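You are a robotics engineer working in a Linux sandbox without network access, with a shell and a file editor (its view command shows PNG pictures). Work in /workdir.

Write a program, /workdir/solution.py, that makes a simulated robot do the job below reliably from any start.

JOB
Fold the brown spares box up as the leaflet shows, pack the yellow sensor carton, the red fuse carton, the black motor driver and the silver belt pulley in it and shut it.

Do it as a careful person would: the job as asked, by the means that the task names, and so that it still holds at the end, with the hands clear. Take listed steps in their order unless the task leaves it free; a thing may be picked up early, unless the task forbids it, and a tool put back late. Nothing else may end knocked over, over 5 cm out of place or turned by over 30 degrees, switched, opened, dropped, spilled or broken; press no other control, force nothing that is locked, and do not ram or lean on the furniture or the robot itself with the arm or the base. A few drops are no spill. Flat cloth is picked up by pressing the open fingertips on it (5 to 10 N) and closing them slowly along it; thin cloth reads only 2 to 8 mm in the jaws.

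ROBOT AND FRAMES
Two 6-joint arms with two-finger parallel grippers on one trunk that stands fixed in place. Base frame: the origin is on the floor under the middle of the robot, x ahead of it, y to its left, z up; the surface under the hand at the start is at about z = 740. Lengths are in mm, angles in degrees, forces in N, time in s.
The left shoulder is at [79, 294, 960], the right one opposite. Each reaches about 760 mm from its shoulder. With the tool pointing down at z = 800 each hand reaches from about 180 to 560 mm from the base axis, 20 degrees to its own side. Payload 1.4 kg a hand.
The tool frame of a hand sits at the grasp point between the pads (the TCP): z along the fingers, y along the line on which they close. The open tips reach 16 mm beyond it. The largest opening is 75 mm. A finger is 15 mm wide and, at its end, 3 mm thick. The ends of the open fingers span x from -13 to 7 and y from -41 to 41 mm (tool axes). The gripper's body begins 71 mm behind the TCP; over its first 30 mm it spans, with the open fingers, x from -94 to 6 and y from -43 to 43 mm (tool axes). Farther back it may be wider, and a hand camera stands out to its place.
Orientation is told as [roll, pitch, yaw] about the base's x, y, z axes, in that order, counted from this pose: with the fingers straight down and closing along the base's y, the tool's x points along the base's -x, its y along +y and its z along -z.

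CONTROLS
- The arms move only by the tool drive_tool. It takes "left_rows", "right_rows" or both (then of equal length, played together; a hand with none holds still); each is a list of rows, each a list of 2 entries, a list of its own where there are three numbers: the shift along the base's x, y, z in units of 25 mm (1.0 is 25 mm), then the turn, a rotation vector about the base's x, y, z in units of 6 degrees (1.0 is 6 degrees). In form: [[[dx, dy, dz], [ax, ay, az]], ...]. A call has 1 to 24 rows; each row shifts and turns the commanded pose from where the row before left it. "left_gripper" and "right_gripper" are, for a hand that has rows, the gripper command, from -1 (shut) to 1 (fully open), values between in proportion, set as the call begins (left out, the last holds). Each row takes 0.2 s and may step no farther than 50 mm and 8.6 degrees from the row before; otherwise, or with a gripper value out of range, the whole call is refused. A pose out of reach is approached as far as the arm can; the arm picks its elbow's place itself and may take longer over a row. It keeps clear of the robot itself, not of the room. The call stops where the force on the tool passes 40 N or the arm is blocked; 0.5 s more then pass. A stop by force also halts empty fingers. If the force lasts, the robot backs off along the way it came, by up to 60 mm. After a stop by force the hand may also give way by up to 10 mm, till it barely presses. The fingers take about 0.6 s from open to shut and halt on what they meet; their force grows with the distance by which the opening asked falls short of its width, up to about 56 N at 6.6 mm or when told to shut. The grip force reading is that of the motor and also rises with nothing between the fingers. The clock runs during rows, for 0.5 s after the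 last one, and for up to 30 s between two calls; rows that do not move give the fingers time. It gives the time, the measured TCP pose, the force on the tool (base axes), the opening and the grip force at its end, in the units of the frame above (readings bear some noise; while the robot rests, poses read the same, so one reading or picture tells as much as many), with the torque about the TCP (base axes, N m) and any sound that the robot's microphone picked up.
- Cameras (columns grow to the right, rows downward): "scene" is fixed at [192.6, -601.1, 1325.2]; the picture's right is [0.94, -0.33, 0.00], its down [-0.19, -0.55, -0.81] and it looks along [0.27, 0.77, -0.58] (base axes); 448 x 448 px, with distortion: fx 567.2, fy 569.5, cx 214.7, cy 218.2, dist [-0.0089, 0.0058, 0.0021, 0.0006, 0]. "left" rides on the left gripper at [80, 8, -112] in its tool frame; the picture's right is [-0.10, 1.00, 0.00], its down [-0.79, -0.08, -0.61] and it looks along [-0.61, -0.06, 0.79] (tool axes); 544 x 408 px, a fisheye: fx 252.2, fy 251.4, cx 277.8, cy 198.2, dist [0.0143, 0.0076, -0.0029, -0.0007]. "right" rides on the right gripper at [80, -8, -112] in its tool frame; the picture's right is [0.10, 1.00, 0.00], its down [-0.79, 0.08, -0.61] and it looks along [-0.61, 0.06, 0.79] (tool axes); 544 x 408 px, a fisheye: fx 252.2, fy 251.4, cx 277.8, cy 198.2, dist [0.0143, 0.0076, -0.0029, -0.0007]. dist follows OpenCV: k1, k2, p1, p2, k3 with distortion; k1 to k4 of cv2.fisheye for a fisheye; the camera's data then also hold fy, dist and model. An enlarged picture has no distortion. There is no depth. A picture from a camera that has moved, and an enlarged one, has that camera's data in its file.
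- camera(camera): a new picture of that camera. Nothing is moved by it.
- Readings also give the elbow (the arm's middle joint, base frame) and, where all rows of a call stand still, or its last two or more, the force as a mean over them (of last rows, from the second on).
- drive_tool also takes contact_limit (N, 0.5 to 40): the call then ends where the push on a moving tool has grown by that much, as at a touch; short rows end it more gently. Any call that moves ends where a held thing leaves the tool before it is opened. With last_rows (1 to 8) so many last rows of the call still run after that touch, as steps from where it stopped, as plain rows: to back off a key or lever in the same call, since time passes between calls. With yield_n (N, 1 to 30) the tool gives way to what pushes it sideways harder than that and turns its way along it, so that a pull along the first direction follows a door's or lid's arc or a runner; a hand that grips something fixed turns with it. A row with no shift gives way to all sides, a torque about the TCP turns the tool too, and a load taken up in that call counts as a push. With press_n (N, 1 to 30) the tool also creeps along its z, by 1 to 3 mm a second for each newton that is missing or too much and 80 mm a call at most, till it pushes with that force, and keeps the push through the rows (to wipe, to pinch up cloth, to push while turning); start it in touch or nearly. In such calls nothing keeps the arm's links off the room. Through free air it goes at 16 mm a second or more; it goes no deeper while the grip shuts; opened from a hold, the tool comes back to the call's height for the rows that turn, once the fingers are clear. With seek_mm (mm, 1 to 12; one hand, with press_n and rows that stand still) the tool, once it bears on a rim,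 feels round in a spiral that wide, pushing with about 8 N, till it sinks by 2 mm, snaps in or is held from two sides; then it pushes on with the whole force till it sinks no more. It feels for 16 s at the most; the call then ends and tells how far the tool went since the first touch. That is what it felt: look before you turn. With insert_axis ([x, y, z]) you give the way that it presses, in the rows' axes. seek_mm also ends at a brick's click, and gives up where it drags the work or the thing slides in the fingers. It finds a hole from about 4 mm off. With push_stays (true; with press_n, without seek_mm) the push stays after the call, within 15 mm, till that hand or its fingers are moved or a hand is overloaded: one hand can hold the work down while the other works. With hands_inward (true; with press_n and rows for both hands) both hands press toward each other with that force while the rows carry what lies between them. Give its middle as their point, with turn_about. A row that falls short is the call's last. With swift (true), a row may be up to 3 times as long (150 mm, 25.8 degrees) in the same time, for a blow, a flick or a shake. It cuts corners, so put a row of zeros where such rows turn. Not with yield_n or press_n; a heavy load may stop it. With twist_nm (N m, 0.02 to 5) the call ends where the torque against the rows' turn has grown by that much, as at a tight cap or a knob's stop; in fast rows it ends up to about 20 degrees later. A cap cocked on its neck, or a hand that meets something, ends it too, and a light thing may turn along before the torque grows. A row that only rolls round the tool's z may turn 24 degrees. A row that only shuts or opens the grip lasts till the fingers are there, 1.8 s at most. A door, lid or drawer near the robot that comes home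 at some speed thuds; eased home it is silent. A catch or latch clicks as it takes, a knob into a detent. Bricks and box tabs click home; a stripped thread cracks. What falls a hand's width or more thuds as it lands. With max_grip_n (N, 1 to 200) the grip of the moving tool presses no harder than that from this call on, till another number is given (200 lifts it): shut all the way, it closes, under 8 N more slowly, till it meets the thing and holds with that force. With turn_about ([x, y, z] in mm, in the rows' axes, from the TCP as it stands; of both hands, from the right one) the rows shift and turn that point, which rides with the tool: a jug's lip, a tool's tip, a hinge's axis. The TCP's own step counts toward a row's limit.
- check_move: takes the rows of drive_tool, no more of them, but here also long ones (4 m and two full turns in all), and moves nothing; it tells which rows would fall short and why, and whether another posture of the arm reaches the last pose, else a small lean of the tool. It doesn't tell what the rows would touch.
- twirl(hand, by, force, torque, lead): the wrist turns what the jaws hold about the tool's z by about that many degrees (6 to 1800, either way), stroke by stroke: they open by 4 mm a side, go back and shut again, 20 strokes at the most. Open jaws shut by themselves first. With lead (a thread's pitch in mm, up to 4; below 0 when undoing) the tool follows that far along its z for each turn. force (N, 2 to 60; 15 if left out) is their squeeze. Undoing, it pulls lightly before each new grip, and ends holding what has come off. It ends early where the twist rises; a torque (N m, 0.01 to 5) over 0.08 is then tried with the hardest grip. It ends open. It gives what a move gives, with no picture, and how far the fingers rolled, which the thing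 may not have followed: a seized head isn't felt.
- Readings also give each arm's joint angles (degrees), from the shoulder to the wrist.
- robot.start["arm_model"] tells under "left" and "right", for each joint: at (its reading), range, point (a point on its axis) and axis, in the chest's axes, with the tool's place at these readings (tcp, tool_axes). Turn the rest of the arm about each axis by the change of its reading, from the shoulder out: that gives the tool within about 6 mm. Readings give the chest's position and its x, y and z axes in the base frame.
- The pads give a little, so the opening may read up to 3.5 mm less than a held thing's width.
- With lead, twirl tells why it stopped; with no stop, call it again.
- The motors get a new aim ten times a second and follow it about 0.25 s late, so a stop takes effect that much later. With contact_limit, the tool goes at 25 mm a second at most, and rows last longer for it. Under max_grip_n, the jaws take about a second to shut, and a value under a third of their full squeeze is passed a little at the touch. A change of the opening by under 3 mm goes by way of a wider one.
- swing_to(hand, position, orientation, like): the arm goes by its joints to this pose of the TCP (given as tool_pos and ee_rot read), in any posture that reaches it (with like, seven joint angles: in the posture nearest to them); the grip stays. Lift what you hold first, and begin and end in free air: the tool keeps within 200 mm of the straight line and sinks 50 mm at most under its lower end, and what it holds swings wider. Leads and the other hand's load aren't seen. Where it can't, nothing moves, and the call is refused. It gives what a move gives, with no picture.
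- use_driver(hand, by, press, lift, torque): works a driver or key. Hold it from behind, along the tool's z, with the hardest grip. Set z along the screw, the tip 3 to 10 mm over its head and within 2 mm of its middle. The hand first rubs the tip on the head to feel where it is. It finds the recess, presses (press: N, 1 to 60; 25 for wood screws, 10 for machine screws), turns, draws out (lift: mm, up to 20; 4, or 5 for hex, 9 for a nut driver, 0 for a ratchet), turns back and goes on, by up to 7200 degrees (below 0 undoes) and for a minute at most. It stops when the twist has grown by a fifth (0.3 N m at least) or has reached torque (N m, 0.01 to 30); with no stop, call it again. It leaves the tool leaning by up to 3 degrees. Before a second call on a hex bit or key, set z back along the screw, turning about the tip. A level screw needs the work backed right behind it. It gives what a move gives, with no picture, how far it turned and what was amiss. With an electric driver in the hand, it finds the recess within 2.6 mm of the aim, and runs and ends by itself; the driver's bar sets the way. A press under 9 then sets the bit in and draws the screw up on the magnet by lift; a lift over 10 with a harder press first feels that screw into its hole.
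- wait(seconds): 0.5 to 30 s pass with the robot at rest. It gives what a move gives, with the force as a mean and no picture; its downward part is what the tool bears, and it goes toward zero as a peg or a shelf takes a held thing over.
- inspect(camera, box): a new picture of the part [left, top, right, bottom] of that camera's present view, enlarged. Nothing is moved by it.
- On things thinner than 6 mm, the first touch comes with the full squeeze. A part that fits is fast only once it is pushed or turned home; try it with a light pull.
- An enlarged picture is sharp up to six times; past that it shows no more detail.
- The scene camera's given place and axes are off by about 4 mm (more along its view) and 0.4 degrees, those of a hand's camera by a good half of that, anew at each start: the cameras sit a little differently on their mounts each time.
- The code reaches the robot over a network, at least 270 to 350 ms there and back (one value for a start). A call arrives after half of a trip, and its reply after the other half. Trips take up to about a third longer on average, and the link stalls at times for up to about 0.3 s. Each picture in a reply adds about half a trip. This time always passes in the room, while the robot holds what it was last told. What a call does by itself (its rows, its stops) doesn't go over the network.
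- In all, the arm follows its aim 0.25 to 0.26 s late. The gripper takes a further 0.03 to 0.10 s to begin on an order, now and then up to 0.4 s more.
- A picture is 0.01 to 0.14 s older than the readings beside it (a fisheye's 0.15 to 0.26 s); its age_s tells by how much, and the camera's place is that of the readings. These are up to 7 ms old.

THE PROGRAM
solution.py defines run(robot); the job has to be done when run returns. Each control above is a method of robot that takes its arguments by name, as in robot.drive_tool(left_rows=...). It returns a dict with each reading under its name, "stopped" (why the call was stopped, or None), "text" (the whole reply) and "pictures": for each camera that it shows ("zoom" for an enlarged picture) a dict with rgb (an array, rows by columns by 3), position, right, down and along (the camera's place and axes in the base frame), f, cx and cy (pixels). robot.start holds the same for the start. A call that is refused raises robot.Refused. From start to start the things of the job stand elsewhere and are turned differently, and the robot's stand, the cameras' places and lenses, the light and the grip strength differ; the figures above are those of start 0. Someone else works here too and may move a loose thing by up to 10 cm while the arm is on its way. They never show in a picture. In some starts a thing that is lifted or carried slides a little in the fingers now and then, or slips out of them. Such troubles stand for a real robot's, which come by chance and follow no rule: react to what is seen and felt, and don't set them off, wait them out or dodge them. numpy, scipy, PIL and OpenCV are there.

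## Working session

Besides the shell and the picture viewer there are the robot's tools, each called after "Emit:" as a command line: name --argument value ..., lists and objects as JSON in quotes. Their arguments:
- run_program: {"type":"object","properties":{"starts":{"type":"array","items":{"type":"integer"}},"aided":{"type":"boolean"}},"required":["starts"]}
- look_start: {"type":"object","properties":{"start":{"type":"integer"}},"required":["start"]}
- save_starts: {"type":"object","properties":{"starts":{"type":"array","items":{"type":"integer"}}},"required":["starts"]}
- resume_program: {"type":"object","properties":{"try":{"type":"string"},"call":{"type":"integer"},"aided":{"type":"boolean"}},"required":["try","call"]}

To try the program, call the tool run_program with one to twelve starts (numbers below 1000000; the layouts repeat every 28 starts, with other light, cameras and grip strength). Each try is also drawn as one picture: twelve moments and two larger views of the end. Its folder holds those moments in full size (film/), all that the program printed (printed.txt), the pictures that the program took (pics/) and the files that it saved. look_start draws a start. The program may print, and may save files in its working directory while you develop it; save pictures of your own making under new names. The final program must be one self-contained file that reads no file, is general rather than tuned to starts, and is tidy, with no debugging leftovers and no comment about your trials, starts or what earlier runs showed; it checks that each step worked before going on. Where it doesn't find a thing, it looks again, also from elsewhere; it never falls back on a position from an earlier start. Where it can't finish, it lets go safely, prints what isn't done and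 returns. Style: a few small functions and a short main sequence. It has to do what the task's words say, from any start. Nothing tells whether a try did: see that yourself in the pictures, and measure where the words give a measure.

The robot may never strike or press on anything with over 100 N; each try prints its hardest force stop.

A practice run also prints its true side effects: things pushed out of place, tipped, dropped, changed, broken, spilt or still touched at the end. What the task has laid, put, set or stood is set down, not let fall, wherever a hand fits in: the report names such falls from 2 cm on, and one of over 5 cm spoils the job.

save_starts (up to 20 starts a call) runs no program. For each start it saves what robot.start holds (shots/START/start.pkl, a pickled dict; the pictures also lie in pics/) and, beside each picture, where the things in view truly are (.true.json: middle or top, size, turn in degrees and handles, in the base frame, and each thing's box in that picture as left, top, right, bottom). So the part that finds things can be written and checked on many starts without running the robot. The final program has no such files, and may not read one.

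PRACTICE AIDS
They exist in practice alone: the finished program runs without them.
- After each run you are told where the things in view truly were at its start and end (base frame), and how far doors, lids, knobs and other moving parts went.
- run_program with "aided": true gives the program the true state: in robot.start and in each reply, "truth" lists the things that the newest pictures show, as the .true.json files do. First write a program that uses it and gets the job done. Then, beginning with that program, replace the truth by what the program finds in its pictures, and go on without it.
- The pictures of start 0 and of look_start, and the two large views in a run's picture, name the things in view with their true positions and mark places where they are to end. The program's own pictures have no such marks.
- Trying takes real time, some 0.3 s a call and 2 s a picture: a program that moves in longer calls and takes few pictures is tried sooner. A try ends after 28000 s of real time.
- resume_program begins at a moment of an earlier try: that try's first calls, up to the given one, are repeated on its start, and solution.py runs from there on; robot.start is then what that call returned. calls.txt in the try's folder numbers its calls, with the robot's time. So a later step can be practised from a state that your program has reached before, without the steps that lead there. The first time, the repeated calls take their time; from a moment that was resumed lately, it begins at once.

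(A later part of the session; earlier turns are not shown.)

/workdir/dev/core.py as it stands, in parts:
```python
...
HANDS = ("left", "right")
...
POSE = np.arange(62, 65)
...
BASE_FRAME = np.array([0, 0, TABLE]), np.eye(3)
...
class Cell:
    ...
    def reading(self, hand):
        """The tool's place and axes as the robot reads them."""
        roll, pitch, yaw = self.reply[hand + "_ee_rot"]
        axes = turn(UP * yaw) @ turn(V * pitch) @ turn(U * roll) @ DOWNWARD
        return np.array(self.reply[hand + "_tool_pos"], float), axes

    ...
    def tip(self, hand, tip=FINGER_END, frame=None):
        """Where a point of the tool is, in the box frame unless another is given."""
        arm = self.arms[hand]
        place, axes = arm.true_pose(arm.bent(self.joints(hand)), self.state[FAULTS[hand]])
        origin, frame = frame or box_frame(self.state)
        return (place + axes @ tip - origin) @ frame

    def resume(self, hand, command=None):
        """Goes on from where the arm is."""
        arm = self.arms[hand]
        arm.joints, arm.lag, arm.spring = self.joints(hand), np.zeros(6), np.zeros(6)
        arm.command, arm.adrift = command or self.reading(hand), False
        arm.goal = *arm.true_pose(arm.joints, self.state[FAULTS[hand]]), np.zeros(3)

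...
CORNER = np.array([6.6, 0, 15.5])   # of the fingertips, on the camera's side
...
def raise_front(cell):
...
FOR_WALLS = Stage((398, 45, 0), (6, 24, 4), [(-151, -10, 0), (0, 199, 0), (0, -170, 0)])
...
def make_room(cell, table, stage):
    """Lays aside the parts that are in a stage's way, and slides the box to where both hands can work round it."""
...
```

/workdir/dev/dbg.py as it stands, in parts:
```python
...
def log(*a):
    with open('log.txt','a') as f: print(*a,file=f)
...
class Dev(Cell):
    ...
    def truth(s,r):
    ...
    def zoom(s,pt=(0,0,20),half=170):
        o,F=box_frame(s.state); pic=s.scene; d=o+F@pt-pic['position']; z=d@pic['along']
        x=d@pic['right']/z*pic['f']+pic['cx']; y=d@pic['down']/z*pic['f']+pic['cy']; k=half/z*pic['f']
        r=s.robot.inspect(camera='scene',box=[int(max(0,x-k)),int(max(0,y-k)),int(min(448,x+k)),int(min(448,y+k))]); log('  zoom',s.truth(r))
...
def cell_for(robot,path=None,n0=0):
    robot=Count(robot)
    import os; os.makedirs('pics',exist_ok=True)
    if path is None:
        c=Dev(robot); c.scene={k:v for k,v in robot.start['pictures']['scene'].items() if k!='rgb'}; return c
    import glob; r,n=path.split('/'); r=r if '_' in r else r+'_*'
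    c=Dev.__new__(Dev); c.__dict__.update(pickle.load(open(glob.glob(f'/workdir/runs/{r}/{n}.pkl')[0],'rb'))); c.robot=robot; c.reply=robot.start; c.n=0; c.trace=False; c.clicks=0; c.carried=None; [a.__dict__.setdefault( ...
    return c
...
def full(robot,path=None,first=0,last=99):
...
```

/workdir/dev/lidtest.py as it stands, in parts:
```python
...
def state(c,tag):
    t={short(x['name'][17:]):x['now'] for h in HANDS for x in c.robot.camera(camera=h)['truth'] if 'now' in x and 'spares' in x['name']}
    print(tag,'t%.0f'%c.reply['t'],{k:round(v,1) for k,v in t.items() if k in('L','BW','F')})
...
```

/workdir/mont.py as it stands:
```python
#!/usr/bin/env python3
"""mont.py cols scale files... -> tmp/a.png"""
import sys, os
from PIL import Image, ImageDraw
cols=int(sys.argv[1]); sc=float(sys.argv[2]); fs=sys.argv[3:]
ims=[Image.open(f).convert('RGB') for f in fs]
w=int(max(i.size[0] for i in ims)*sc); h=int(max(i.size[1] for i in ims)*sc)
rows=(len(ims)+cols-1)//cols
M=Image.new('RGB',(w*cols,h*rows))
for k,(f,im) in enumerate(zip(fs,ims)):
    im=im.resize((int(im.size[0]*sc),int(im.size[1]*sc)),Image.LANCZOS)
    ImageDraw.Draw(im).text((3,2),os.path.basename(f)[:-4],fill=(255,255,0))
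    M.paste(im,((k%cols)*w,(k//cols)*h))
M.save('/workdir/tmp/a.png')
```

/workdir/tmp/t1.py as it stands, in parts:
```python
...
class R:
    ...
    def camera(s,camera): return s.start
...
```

```bash
cd /workdir && P=runs/117_start26/pics; ./mont.py 3 0.85 $P/408_left.png $P/421_left.png $P/429_left.png $P/487_left.png $P/577_left.png $P/766_left.png; cat dev/dbg.py; sed -n 380,480p runs/117_start26/calls.txt | grep -v check_move | cut -c1-160
```

```text
import pickle, time, re, numpy as np, cv2
from core import *
import core
np.set_printoptions(precision=1,suppress=True,linewidth=200)
def log(*a):
    with open('log.txt','a') as f: print(*a,file=f)
def I(v): return '('+','.join('%d'%round(x) for x in v)+')'
def overlay(view,state,path=None,scale=1.5):
    im=cv2.resize(view.lens['rgb'][...,::-1],None,fx=scale,fy=scale)
    for y in view.pixels(placed(state,RIM[0],RIM[2])[0]): cv2.circle(im,tuple(int(c) for c in (y+.5)*scale),0,(255,255,0),-1)
    if path: cv2.imwrite(path,im)
    return im
def short(n): return ''.join(w[0] for w in n.replace('right','near').replace('left','far').replace('lid wing','g').replace('wing','g').replace('lid flap','flap').split()).upper()
class Dev(Cell):
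    trace=False; n=0
    def truth(s,r):
        t=r.get('truth') or []; last=s.__dict__.setdefault('last',{}); out=[]
        for x in t:
            if 'now' in x and 'spares' in x['name']:
                k=short(x['name'][17:])
                if abs(x['now']-last.get(k,0))>1.9: last[k]=x['now']; out.append('%s=%.0f'%(k,x['now']))
            elif x['name']=='brown spares box':
                p=np.array([*x['centre'],(x['yaw']%360)-180,x['tilt']])
                if np.abs(p-last.get('pose',0)).max()>1.9: last['pose']=p; out.append(I(p))
        return ' '.join(out)
    def move(s,ways,gaps=None,hold=1,frame=None,**kw):
        if s.trace and len(ways)==1:
            (h,ws),=ways.items()
            if len(ws)>s.trace:
                for i in range(0,len(ws),s.trace): s.move({h:ws[i:i+s.trace]},gaps,0,frame)
                return
        try: Cell.move(s,ways,gaps,hold,frame,**kw)
        except Trouble as e:
            log('TROUBLE',e,[l[:200] for l in s.reply['text'].split('\n') if 'short' in l]); raise
        o,F=frame or box_frame(s.state); o2,F2=box_frame(s.state)
        snd=[]
        log('t%.0f'%s.reply['t'],*['%s%se%s%s'%(h[0],I(w[-1].point),I(s.tip(h,w[-1].tip,frame)-w[-1].point),(' g%.2g'%s.gap(h) if .5<s.gap(h)<74 else '')+(' b%.1f'%s.borne(h) if s.arms[h].spring.any() else '')) for h,w in ways.items() if len(w)],s.truth(s.reply),*snd)
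    def drive(s,paths,*a):
        ends={h:(within_rows(s.arms[h].command,p)[:24] or [s.arms[h].command])[-1] for h,p in paths.items()}
        starts={h:s.arms[h].command for h in paths}; q0={h:s.joints(h) for h in HANDS}
        try: r=Cell.drive(s,paths,*a)
        finally:
            if 'short by' in s.reply['text'] or 'passed its limit' in (s.reply['stopped'] or ''):
                log('SHORT call',s.robot.n,[l[:500] for l in s.reply['text'].split('\n') if 'short' in l or 'limit' in l])
                for h in HANDS: log('   ',h,'q0',I(q0[h]),'q',I(s.joints(h)),'pos',I(s.reading(h)[0]),'F',I(s.reply[h+'_force']))
                for h,p in paths.items():
                    q=q0[h]; out=[]
                    for e in [starts[h]]+within_rows(starts[h],p)[:24]:
                        q=s.arms[h].inverse(*e,q); out.append(I(e[0])+(I(q) if q is not None else '-'))
                    log('   rows',h,*out)
            st=s.reply['stopped'] or ''
            for h,e in ends.items():
                if s.arms[h].spring.any() or st:
                    p,R=s.reading(h); q=s.arms[h].inverse(*e,s.joints(h))
                    with open('stretch.txt','a') as f: print('t%.0f'%s.reply['t'],h[0],'%.0f %.1f'%(np.linalg.norm(e[0]-p),np.linalg.norm(turn_of(e[1]@R.T))),None if q is None else I(q-s.joints(h)),I(s.joints(h)),I(s.reply[h+'_force']),len(paths[h]),st[:60],file=f)
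        if s.reply['stopped']: log('[blocked]' if 'blocked' in s.reply['stopped'] else '[left tool]')
        for l in s.reply['text'].split('\n'):
            if re.search('sound|heard|click|thud',l): log('SOUND',l[:150],[k for k in s.reply if 'sound' in k])
        return r
    def obstacle(s,paths):
        o=Cell.obstacle(s,paths)
        if o: log('OBSTACLE',o)
        return o
    def update(s,hand,view,guess,leeway):
        b=s.state.copy(); Cell.update(s,hand,view,guess,leeway); s.n+=1
        overlay(view,s.state,'pics/fit%03d.jpg'%s.n)
        log(' L%d'%s.n,hand[0],view.agreeing,I(s.state[POSE]),*['%s=%.0f'%(short(n),a) for n,a,o in zip(NAMES,s.state[ANGLES],s.__dict__.setdefault('seen',np.zeros(len(NAMES)))) if abs(a-o)>1.9]); s.seen=s.state[ANGLES].copy()
        return view
    def zoom(s,pt=(0,0,20),half=170):
        o,F=box_frame(s.state); pic=s.scene; d=o+F@pt-pic['position']; z=d@pic['along']
        x=d@pic['right']/z*pic['f']+pic['cx']; y=d@pic['down']/z*pic['f']+pic['cy']; k=half/z*pic['f']
        r=s.robot.inspect(camera='scene',box=[int(max(0,x-k)),int(max(0,y-k)),int(min(448,x+k)),int(min(448,y+k))]); log('  zoom',s.truth(r))
    def borne(self, hand):
        arm = self.arms[hand]
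        return (arm.joints + arm.spring - self.joints(hand)) * SERVO @ arm.spring / (arm.spring * SERVO @ arm.spring)
    def snap(s,h): log('  snap',s.truth(s.robot.camera(camera=h)))
    def keep(s,name):
        s.ncalls=s.robot.n
        pickle.dump({k:v for k,v in s.__dict__.items() if k not in('robot','reply')},open(name+'.pkl','wb')); log('KEEP',name,'call',s.robot.n)
class Count:
    def __init__(s,r): s.r=r; s.n=0; s.start=r.start; s.Refused=r.Refused
    def __getattr__(s,k):
        def f(**kw):
            out=getattr(s.r,k)(**kw); s.n+=1; return out
        return f
def cell_for(robot,path=None,n0=0):
    robot=Count(robot)
    import os; os.makedirs('pics',exist_ok=True)
    if path is None:
        c=Dev(robot); c.scene={k:v for k,v in robot.start['pictures']['scene'].items() if k!='rgb'}; return c
    import glob; r,n=path.split('/'); r=r if '_' in r else r+'_*'
    c=Dev.__new__(Dev); c.__dict__.update(pickle.load(open(glob.glob(f'/workdir/runs/{r}/{n}.pkl')[0],'rb'))); c.robot=robot; c.reply=robot.start; c.n=0; c.trace=False; c.clicks=0; c.carried=None; [a.__dict__.setdefault('adrift',False) for a in c.arms.values()]; [a.limits.__setitem__((2,0),LEAST_ELBOW) for a in c.arms.values()]; robot.n=getattr(c,'ncalls',n0)
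    return c
def true_tip(c,h,tip):
    """tip place from the hand's picture, the box taken as known"""
    keep=c.state.copy(),c.doubt.copy()
    view=View(c.robot.camera(camera=h)['pictures'][h],c.arms[h].cast)
    c.doubt=np.eye(len(c.state))*1e-4; c.forget(FAULTS[h][REMAINDER],0,[15,15,15,5,5,5])
    best=None
    for dz in (0,10,20):
        for dx in (-10,0,10):
            g=c.state.copy(); g[FAULTS[h][REMAINDER]]=[dx,0,dz,0,0,0]; f=c.fit(h,view,g,0)
            if best is None or f.agreeing>best.agreeing: best=f
    c.aim_camera(h,view,best.state); c.n+=1; overlay(view,best.state,'pics/fit%03d.jpg'%c.n)
    p,R=c.arms[h].true_pose(c.joints(h),best.state[FAULTS[h]]); o,F=box_frame(c.state)
    out='cam%d %s rem%s'%(best.agreeing,I((p+R@tip-o)@F),best.state[FAULTS[h][REMAINDER]].round(1))
    c.state,c.doubt=keep
    return out
def play(c,h):
    """true less read joint angles from the hand's picture, beyond the model, and the gravity loads"""
    keep=c.state.copy(),c.doubt.copy(); arm=c.arms[h]
    view=View(c.robot.camera(camera=h)['pictures'][h],arm.cast)
    c.doubt=np.eye(len(c.state))*1e-4; c.forget(FAULTS[h][REMAINDER],0,[1.5,1.5,1.5,.1,.1,.1]); k=FAULTS[h][:6]; c.forget(k,c.state[k],[.3,.4,.4,6,6,3])
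    best=None
    for a in (0,3,-3,6):
        for b in (0,3,-3):
            g=c.state.copy(); g[k[3]]+=a; g[k[4]]+=b; f=c.fit(h,view,g,0)
            if best is None or f.agreeing>best.agreeing: best=f
    q=c.joints(h); place,axes,rates,piv=arm.forward(q); m=place-axes@[44,0,100]
    loads=np.array([np.cross(m-piv[j],-0.0118*UP)@rates[3:,j] for j in (3,4,5)])
    out=best.agreeing,(best.state-keep[0])[k],loads,q-arm.joints
    c.state,c.doubt=keep
    return out
core.print=lambda *a: log('PRINT',*a)
def items(r):
    return ' '.join('%s%s'%(x['name'][:3],I([*x['centre'],x['yaw'],x.get('tilt',0)])) for x in r.get('truth') or [] if x['name'] in PARTS)
_watch=Table.watch
def watch(s,views):
    b={k:v.copy() for k,v in s.parts.items()}; _watch(s,views)
    log('  W',*['%s%s'%(k[:3],I(v)) for k,v in s.parts.items() if k not in b or np.abs(v-b[k])[:2].max()>2])
Table.watch=watch
_truth=Dev.truth
def truth2(s,r):
    out=_truth(s,r); last=s.last
    for x in r.get('truth') or []:
        if x['name'] in PARTS:
            p=np.array([*x['centre'],x['yaw'],x.get('tilt',0)])
            if np.abs(p-last.get(x['name'],0)).max()>1.9: last[x['name']]=p; out+=' '+x['name'][:3]+I(p)
    return out
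Dev.truth=truth2
def full(robot,path=None,first=0,last=99):
    c=cell_for(robot,path)
    try:
        if not hasattr(c,'table'): c.table=attempt(c,survey); c.keep('s')
        for k,(name,stage,*step) in enumerate(job(c.table)):
            if first<=k<=last:
                log('STEP',k,name)
                attempt(c,*step,room=stage and (c.table,stage)); c.zoom(); c.keep('k%d'%k)
        stand_by(c)
    except (Trouble,robot.Refused) as e: log('GAVE UP',e)
    return c
381 567.3 s drive_tool
382 567.6 s camera
384 570.5 s drive_tool
386 575.9 s drive_tool
388 578.0 s drive_tool
390 580.3 s drive_tool
392 584.1 s drive_tool
394 586.6 s drive_tool
396 589.0 s drive_tool
398 590.7 s drive_tool
400 593.3 s drive_tool
402 595.7 s drive_tool
404 598.1 s drive_tool
406 600.4 s drive_tool
408 602.1 s drive_tool
410 604.7 s drive_tool
412 607.1 s drive_tool
414 609.5 s drive_tool
416 611.8 s drive_tool
418 613.6 s drive_tool
420 616.1 s drive_tool
422 618.1 s drive_tool
423 619.1 s drive_tool
425 621.5 s drive_tool
427 623.9 s drive_tool
429 625.6 s drive_tool
431 628.1 s drive_tool
433 630.7 s drive_tool
435 633.1 s drive_tool
437 635.1 s drive_tool
438 635.4 s camera
440 637.7 s drive_tool
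442 639.4 s drive_tool
443 641.0 s drive_tool
445 643.4 s drive_tool
447 645.7 s drive_tool
449 648.7 s drive_tool
451 652.7 s drive_tool
452 654.0 s swing_to
453 655.4 s swing_to
454 657.2 s drive_tool
455 657.5 s camera
456 658.1 s camera
458 662.2 s drive_tool
459 662.5 s camera
460 663.0 s camera
462 667.5 s drive_tool
463 667.8 s camera
465 672.4 s drive_tool
467 675.6 s drive_tool
468 675.9 s camera
470 680.5 s drive_tool
472 683.5 s drive_tool
474 686.5 s drive_tool
476 688.2 s drive_tool
478 689.6 s drive_tool
479 693.1 s drive_tool
```

View /workdir/tmp/a.png

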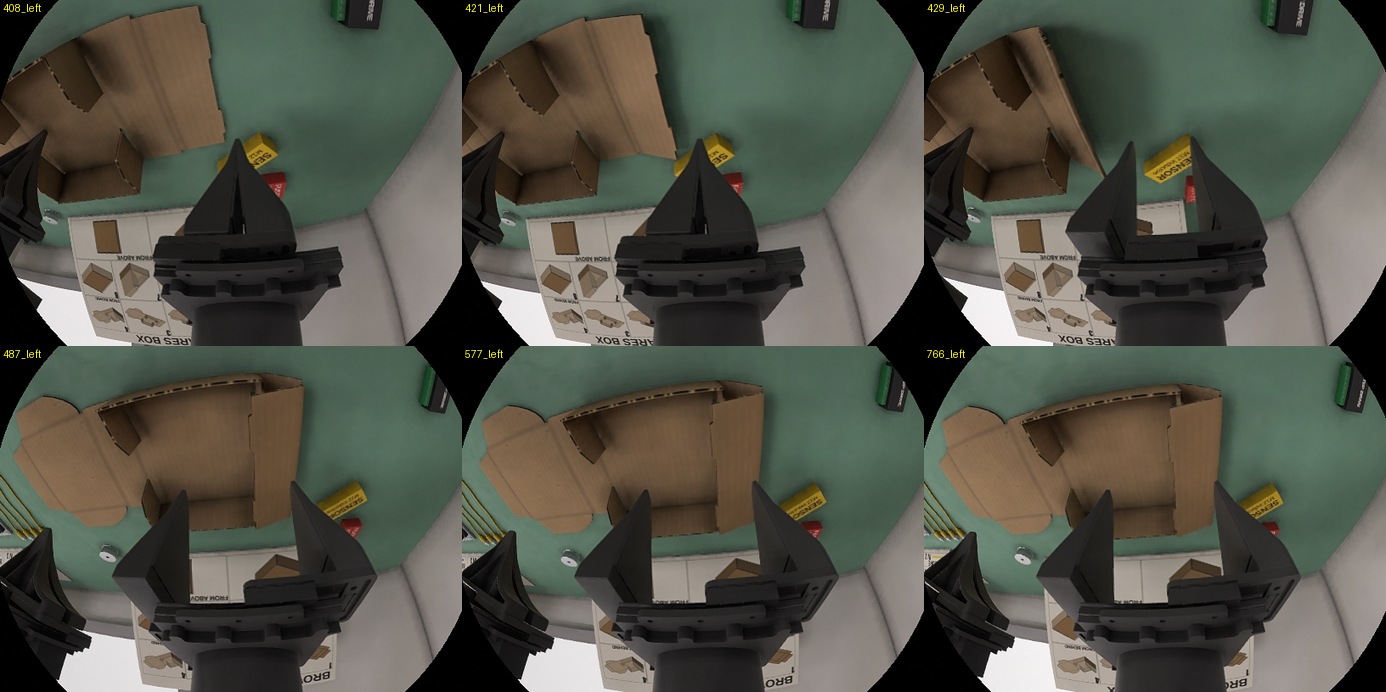

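```bash
cd /workdir && cp solution.py bak/solution_117.py && cat > solution.py <<'E'
import sys; sys.path.insert(0,'/workdir/dev')
from dbg import *
def run(robot):
    c=full(robot,last=3)
    try:
        make_room(c,c.table,FOR_WALLS)
        raise_front(c)
    except Trouble as e: log('FAILED',e)
E
python - <<'E'
import glob,re
for d in sorted(glob.glob('/workdir/runs/11[67]_*'))+sorted(glob.glob('/workdir/runs/10[0-9]_*'))+sorted(glob.glob('/workdir/runs/111_*')):
    try: L=[l.split() for l in open(d+'/calls.txt')]
    except: continue
    L=[(int(l[0]),float(l[1]),l[3]) for l in L if len(l)>3 and l[3]!='check_move']
    # runs of drive_tool between cameras with no wait
    runs=[];cur=[]
    for x in L:
        if x[2]=='drive_tool': cur.append(x)
        else:
            if len(cur)>=11 and 400<cur[0][1]<900: runs.append((cur[0][0],round(cur[0][1]),len(cur)))
            cur=[]
    print(d.split('/')[-1],runs)
E
```

```text
116_start22 [(372, 566, 14)]
116_start23 [(400, 599, 13)]
116_start24 [(381, 577, 13)]
116_start25 [(376, 610, 13)]
117_start104 [(385, 553, 12)]
117_start131 [(309, 457, 13)]
117_start161 [(372, 605, 13)]
117_start205 [(373, 535, 13)]
117_start26 [(384, 570, 28), (470, 680, 29), (557, 790, 29)]
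117_start27 [(350, 526, 15)]
100_start16 [(182, 402, 12)]
100_start17 [(230, 528, 12)]
101_start17 [(230, 528, 12)]
102_start17 [(230, 528, 12)]
103_start17 [(230, 528, 12)]
104_start17 [(230, 528, 12)]
105_start17 [(230, 528, 12)]
106_start17 [(230, 528, 12)]
107_start16 [(182, 402, 12)]
108_start18 [(238, 573, 12)]
108_start19 [(182, 428, 14), (209, 489, 12), (234, 541, 12), (295, 668, 13), (320, 719, 13), (345, 771, 13), (376, 835, 13)]
108_start20 [(242, 568, 12), (267, 627, 12), (292, 681, 12), (317, 736, 12)]
108_start21 [(260, 594, 13)]
109_start19 [(190, 434, 12), (215, 488, 13)]
109_start20 [(234, 549, 13)]
109_start21 [(232, 530, 14)]
111_start19 [(298, 462, 12)]
111_start20 [(410, 630, 12)]
111_start43 [(359, 581, 13)]
111_start47 [(308, 498, 13)]
```

Emit:
run_program --starts '[26]' --aided true

```text
start 26: the program ran to its end; ended at 585 s after 383 calls; force stops 0; side effects: none; picture: runs/118_start26/film.png
truly, at the start (base frame, mm): brown spares box middle [337.0, 22.0, 741.0], turned 163.0 degrees; yellow sensor carton middle [505.0, 258.0, 750.0], turned -53.0 degrees; brown spares box inside top [337.0, 20.0, 743.0], turned 163.0 degrees; red fuse carton middle [547.0, 163.0, 750.0], turned -76.0 degrees; black motor driver middle [511.0, -3.0, 749.0], turned -82.0 degrees; silver belt pulley middle [545.0, -115.0, 750.0], turned 52.0 degrees; brown spares box back wall middle [307.0, -76.0, 741.0], turned to -0.0 degrees (shut 90.0, open 0.0); brown spares box right back ear middle [202.0, -43.0, 741.0], turned to 0.0 degrees (shut 90.0, open 0.0); brown spares box lid middle [278.0, -168.0, 741.0], turned to 0.0 degrees (shut 90.0, open 0.0); brown spares box right lid wing middle [182.0, -142.0, 741.0], turned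 to 0.0 degrees (shut 90.0, open 0.0); brown spares box right front ear middle [263.0, 152.0, 741.0], turned to -0.0 degrees (shut 90.0, open 0.0); brown spares box right side middle [232.0, 54.0, 741.0], turned to -0.0 degrees (shut 90.0, open 0.0); brown spares box left back ear middle [411.0, -108.0, 741.0], turned to 0.0 degrees (shut 90.0, open 0.0); brown spares box left lid wing middle [371.0, -201.0, 741.0], turned to 0.0 degrees (shut 90.0, open 0.0); brown spares box wall top middle [376.0, 147.0, 741.0], turned to -0.0 degrees (shut 90.0, open 0.0); brown spares box inner wall middle [385.0, 174.0, 741.0], turned to -0.0 degrees (shut 90.0, open 0.0)
truly, at the end (base frame, mm): brown spares box middle [407.0, 52.0, 741.0], turned -179.0 degrees; yellow sensor carton middle [505.0, 258.0, 750.0], turned -53.0 degrees; brown spares box inside top [407.0, 51.0, 743.0], turned -179.0 degrees; red fuse carton middle [547.0, 98.0, 750.0], turned -79.0 degrees; black motor driver middle [307.0, 368.0, 749.0], turned 2.0 degrees; silver belt pulley middle [598.0, -196.0, 750.0], turned 50.0 degrees; brown spares box wall top middle [406.0, 126.0, 793.0], turned to 81.4 degrees (shut 90.0, open 0.0); brown spares box inner wall middle [406.0, 122.0, 768.0], turned to 97.7 degrees (shut 90.0, open 0.0); brown spares box front wall middle [406.0, 129.0, 767.0], turned to 89.5 degrees (shut 90.0, open 0.0); brown spares box right side middle [323.0, 50.0, 767.0], turned to 90.0 degrees (shut 90.0, open 0.0); brown spares box left front ear middle [461.0, 127.0, 768.0], turned to 89.6 degrees (shut 90.0, open 0.0); brown spares box lid middle [412.0, -147.0, 741.0], turned to -0.0 degrees (shut 90.0, open 0.0); brown spares box back wall middle [410.0, -50.0, 741.0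], turned to -0.0 degrees (shut 90.0, open 0.0); brown spares box left back ear middle [465.0, -19.0, 768.0], turned to 91.6 degrees (shut 90.0, open 0.0); brown spares box right back ear middle [353.0, -17.0, 767.0], turned to 100.9 degrees (shut 90.0, open 0.0); brown spares box left side middle [492.0, 54.0, 767.0], turned to 89.0 degrees (shut 90.0, open 0.0)
truly, parts that move: brown spares box back wall turns from 90 (shut) to 0 (open) degrees: -0 at the start, -1.4 to 0.5 on the way, -0 at the end; brown spares box right back ear turns from 90 (shut) to 0 (open) degrees: 0 at the start, -75.7 to 172.1 on the way, 100.9 at the end; brown spares box lid turns from 90 (shut) to 0 (open) degrees: 0 at the start, -0.2 to 1 on the way, -0 at the end; brown spares box right lid wing turns from 90 (shut) to 0 (open) degrees: 0 at the start, 0 to 0.2 on the way, 0.1 at the end; brown spares box right front ear turns from 90 (shut) to 0 (open) degrees: -0 at the start, -75.7 to 145.6 on the way, 89.6 at the end; brown spares box right side turns from 90 (shut) to 0 (open) degrees: -0 at the start, -0 to 160.1 on the way, 90 at the end; brown spares box left back ear turns from 90 (shut) to 0 (open) degrees: 0 at the start, -13.6 to 172.1 on the way, 91.6 at the end; brown spares box left lid wing turns from 90 (shut) to 0 (open) degrees: 0 at the start, 0 to 0.2 on the way, 0.1 at the end
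```

```bash
cd /workdir && awk '/KEEP k3/{p=1} p' runs/118_start26/log.txt | cut -c1-200; cat > solution.py <<'E'
import sys; sys.path.insert(0,'/workdir/dev')
from dbg import *
def run(robot):
    c=cell_for(robot,'118/k3')
    log(robot.start['text'])
    r=robot.camera(camera='right'); log(c.truth(r)); r2=robot.camera(camera='left'); log(c.truth(r2))
    for x in r['truth']+r2['truth']:
        if x['name']=='brown spares box': log(x)
    log('est',c.state[POSE])
    for h in HANDS: c.resume(h)
    log('tip base',c.tip('left',CORNER,BASE_FRAME), c.reading('left'))
    c.zoom()
E
```

```text
KEEP k3 call 324
t507 l(0,155,115)e(-2,-1,1) r(0,-155,115)e(0,-4,-4) 
t509 l(0,155,115)e(-2,-1,1) r(0,-155,115)e(1,-4,-4) 
 L44 l 181 (405,47,1) NBE=102
 L45 r 186 (405,47,1)
  W sil(588,-205,19)
t514 l(0,199,75)e(1,-1,1) r(0,-32,75)e(0,-2,2) 
 L46 r 129 (401,47,1)
t518 r(0,-32,3)e(-3,0,-2) b0.9 
 L47 l 150 (404,46,1)
t520 
t523 l(0,199,0)e(-1,0,-1) b0.8 
t526 l(0,188,-1)e(-2,0,0) b1.0 
t529 l(0,182,-2)e(-3,2,1) b0.9 r(0,-32,3)e(-4,0,-1) b0.9 
t533 l(0,158,67)e(1,-22,-5) b0.5 IW=15 WT=56 FW=10
t535 l(0,199,75)e(2,2,0) r(0,-32,3)e(-4,0,-1) b0.9 IW=2 WT=26 FW=-0
 L48 l 130 (405,42,1) FW=13
t538 
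t541 l(0,199,0)e(0,0,1) g40 b1.0 IW=-1 WT=16
t547 l(0,76,76)e(-3,-9,5) g40 b0.4 r(0,-32,3)e(-5,3,-1) b0.9 IW=10 WT=51 FW=72 NFE=88
t549 l(0,199,75)e(1,-3,2) g40 r(0,-32,3)e(-4,3,-1) b0.9 IW=2 WT=27 FW=34 NFE=85
 L49 l 210 (405,45,1) FW=29 WT=40
t553 l(0,173,53)e(-1,2,-1) g50 
t558 l(0,44,56)e(-1,-5,0) g50 b0.8 WT=78 IW=13 FW=90 FFE=98 NFE=90 FS=87
t560 l(0,47,30)e(-1,-8,4) g35 b1.0 WT=98 IW=27 FFE=93 FS=90
[left tool]
[left tool]
t565 l(0,66,21)e(0,-3,3) g25 b1.3 IW=52 FFE=90
t569 r(0,-155,115)e(-1,3,-2) 
t571 l(0,67,12)e(0,-2,5) g30 (408,57,741,2,0) IW=55
t574 l(0,75,16)e(5,-12,2) g8.6 (411,45,742,1,0) IW=111 WT=69
t575 l(0,73,16)e(4,-7,3) g9 b1.3 (410,48,742,1,1)
SOUND heard: click, click []
t578 l(0,78,7)e(2,-9,11) g16 b1.1 IW=100 WT=80
t580 l(0,73,10)e(1,-2,-2) g9.7 (407,52,742,1,1)
t583 l(0,75,90)e(5,-4,-3) IW=98
t585 l(-20,50,110)e(-7,4,-1) r(0,-155,115)e(-4,-3,-3) 
 L50 l 284 (402,43,0) FW=93 WT=83 IW=95 FBE=95 NFE=86
```

Emit:
resume_program --try "117_start26" --call 400 --aided true

```text
start 26: the program ran to its end; ended at 595 s after 3 calls; force stops 0; side effects: spares box front is still touched; spares box inner is still touched; picture: runs/119_start26/film.png
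truly, at the start (base frame, mm): brown spares box middle [337.0, 22.0, 741.0], turned 163.0 degrees; yellow sensor carton middle [505.0, 258.0, 750.0], turned -53.0 degrees; brown spares box inside top [337.0, 20.0, 743.0], turned 163.0 degrees; red fuse carton middle [547.0, 163.0, 750.0], turned -76.0 degrees; black motor driver middle [511.0, -3.0, 749.0], turned -82.0 degrees; silver belt pulley middle [545.0, -115.0, 750.0], turned 52.0 degrees; brown spares box back wall middle [307.0, -76.0, 741.0], turned to -0.0 degrees (shut 90.0, open 0.0); brown spares box right back ear middle [202.0, -43.0, 741.0], turned to 0.0 degrees (shut 90.0, open 0.0); brown spares box lid middle [278.0, -168.0, 741.0], turned to 0.0 degrees (shut 90.0, open 0.0); brown spares box right lid wing middle [182.0, -142.0, 741.0], turned to 0.0 degrees (shut 90.0, open 0.0); brown spares box right front ear middle [263.0, 152.0, 741.0], turned to -0.0 degrees (shut 90.0, open 0.0); brown spares box right side middle [232.0, 54.0, 741.0], turned to -0.0 degrees (shut 90.0, open 0.0); brown spares box left back ear middle [411.0, -108.0, 741.0], turned to 0.0 degrees (shut 90.0, open 0.0); brown spares box left lid wing middle [371.0, -201.0, 741.0], turned to 0.0 degrees (shut 90.0, open 0.0); brown spares box wall top middle [376.0, 147.0, 741.0], turned to -0.0 degrees (shut 90.0, open 0.0); brown spares box inner wall middle [385.0, 174.0, 741.0], turned to -0.0 degrees (shut 90.0, open 0.0)
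truly, at the end (base frame, mm): brown spares box middle [401.0, 37.0, 741.0], turned 178.0 degrees; yellow sensor carton middle [505.0, 258.0, 750.0], turned -53.0 degrees; brown spares box inside top [401.0, 35.0, 743.0], turned 178.0 degrees; red fuse carton middle [585.0, 293.0, 750.0], turned -3.0 degrees; black motor driver middle [311.0, 368.0, 749.0], turned 2.0 degrees; silver belt pulley middle [596.0, -191.0, 750.0], turned 51.0 degrees; brown spares box inner wall middle [404.0, 107.0, 771.0], turned to 118.7 degrees (shut 90.0, open 0.0); brown spares box front wall middle [404.0, 113.0, 767.0], turned to 90.5 degrees (shut 90.0, open 0.0); brown spares box wall top middle [404.0, 110.0, 794.0], turned to 60.8 degrees (shut 90.0, open 0.0); brown spares box left front ear middle [459.0, 108.0, 768.0], turned to 90.0 degrees (shut 90.0, open 0.0); brown spares box right front ear middle [348.0, 112.0, 768.0], turned to 90.0 degrees (shut 90.0, open 0.0); brown spares box left side middle [486.0, 34.0, 767.0], turned to 88.1 degrees (shut 90.0, open 0.0); brown spares box right side middle [316.0, 40.0, 767.0], turned to 88.1 degrees (shut 90.0, open 0.0); brown spares box back wall middle [397.0, -65.0, 742.0], turned to 0.1 degrees (shut 90.0, open 0.0); brown spares box right back ear middle [342.0, -28.0, 768.0], turned to 101.5 degrees (shut 90.0, open 0.0); brown spares box left back ear middle [455.0, -37.0, 768.0], turned to 93.2 degrees (shut 90.0, open 0.0)
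truly, parts that move: brown spares box back wall turns from 90 (shut) to 0 (open) degrees: -0 at the start, -2.1 to 1.2 on the way, 0.1 at the end; brown spares box right back ear turns from 90 (shut) to 0 (open) degrees: 0 at the start, -25.7 to 172.1 on the way, 101.5 at the end; brown spares box lid turns from 90 (shut) to 0 (open) degrees: 0 at the start, -0.1 to 1.6 on the way, -0 at the end; brown spares box right lid wing turns from 90 (shut) to 0 (open) degrees: 0 at the start, 0 to 0.2 on the way, 0.1 at the end; brown spares box right front ear turns from 90 (shut) to 0 (open) degrees: -0 at the start, -25.7 to 146.8 on the way, 90 at the end; brown spares box right side turns from 90 (shut) to 0 (open) degrees: -0 at the start, -0 to 145.9 on the way, 88.1 at the end; brown spares box left back ear turns from 90 (shut) to 0 (open) degrees: 0 at the start, -6.7 to 172.1 on the way, 93.2 at the end; brown spares box left lid wing turns from 90 (shut) to 0 (open) degrees: 0 at the start, 0 to 0.2 on the way, 0.1 at the end
```

```bash
cd /workdir && cut -c1-300 runs/119_start26/log.txt; ls runs/119_start26/pics | tail; ./mont.py 3 0.9 $(ls runs/119_start26/pics/*.png | tail -3)
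```

```text
t: 593.3
left_tool_pos: [406.7, 112.2, 767.9]
left_ee_rot: [15.8, -13.3, -4.1]
left_force: [-1.9, 4.6, 21.1]
left_mean force: [-2.02, 5.03, 20.79]
left_wrist_torque: [-0.77, 0.15, -0.08]
left_finger_gap: 15.9
left_finger_force: 15.4
left_joint angles: [33.7, 44.8, 0.0, 92.6, 39.1, 110.3, 30.8]
left_elbow: [232.2, 187.8, 1147.3]
right_tool_pos: [385.5, -100.9, 870.7]
right_ee_rot: [0.6, -13.2, 83.9]
right_force: [-1.6, 0.1, -1.9]
right_mean force: [-0.82, -0.11, -1.56]
right_wrist_torque: [0.05, -0.05, -0.04]
right_finger_gap: 0.0
right_finger_force: 39.6
right_joint angles: [31.8, 26.2, 0.0, 96.2, 49.8, 79.2, -51.4]
right_elbow: [174.3, -227.8, 1199.1]
left joints allow a turn about the tool's z of: [60.0, -80.0]
chest position: [-0.3, 0.2, 960.0]
chest axes: [[1.0, 0.0, 0.0003], [0.0, 1.0, 0.0], [-0.0003, 0.0, 1.0]]
stops so far: 6
(401,37,741,-2,0) IW=119 FW=90 WT=61 FFE=90 NFE=90 FS=88 red(585,293,750,-3,0) bla(311,368,749,2,0) sil(596,-191,750,51,0)

{'name': 'brown spares box', 'centre': [401.0, 37.0, 741.0], 'size': [168.0, 153.0, 3.0], 'yaw': 178.0, 'tilt': 0, 'foot_top_z': [740.0, 743.0]}
{'name': 'brown spares box', 'centre': [401.0, 37.0, 741.0], 'size': [168.0, 153.0, 3.0], 'yaw': 178.0, 'tilt': 0, 'foot_top_z': [740.0, 743.0]}
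est [403.8  46.9   0.3]
tip base [400.2 102.4   9. ] (array([406.7, 112.2, 767.9]), array([[-1. ,  0. ,  0.2],
       [ 0.1,  1. ,  0.3],
       [-0.2,  0.3, -0.9]]))
  zoom 
450_right.json
450_right.png
451_left.json
451_left.png
452_zoom.json
452_zoom.png
```

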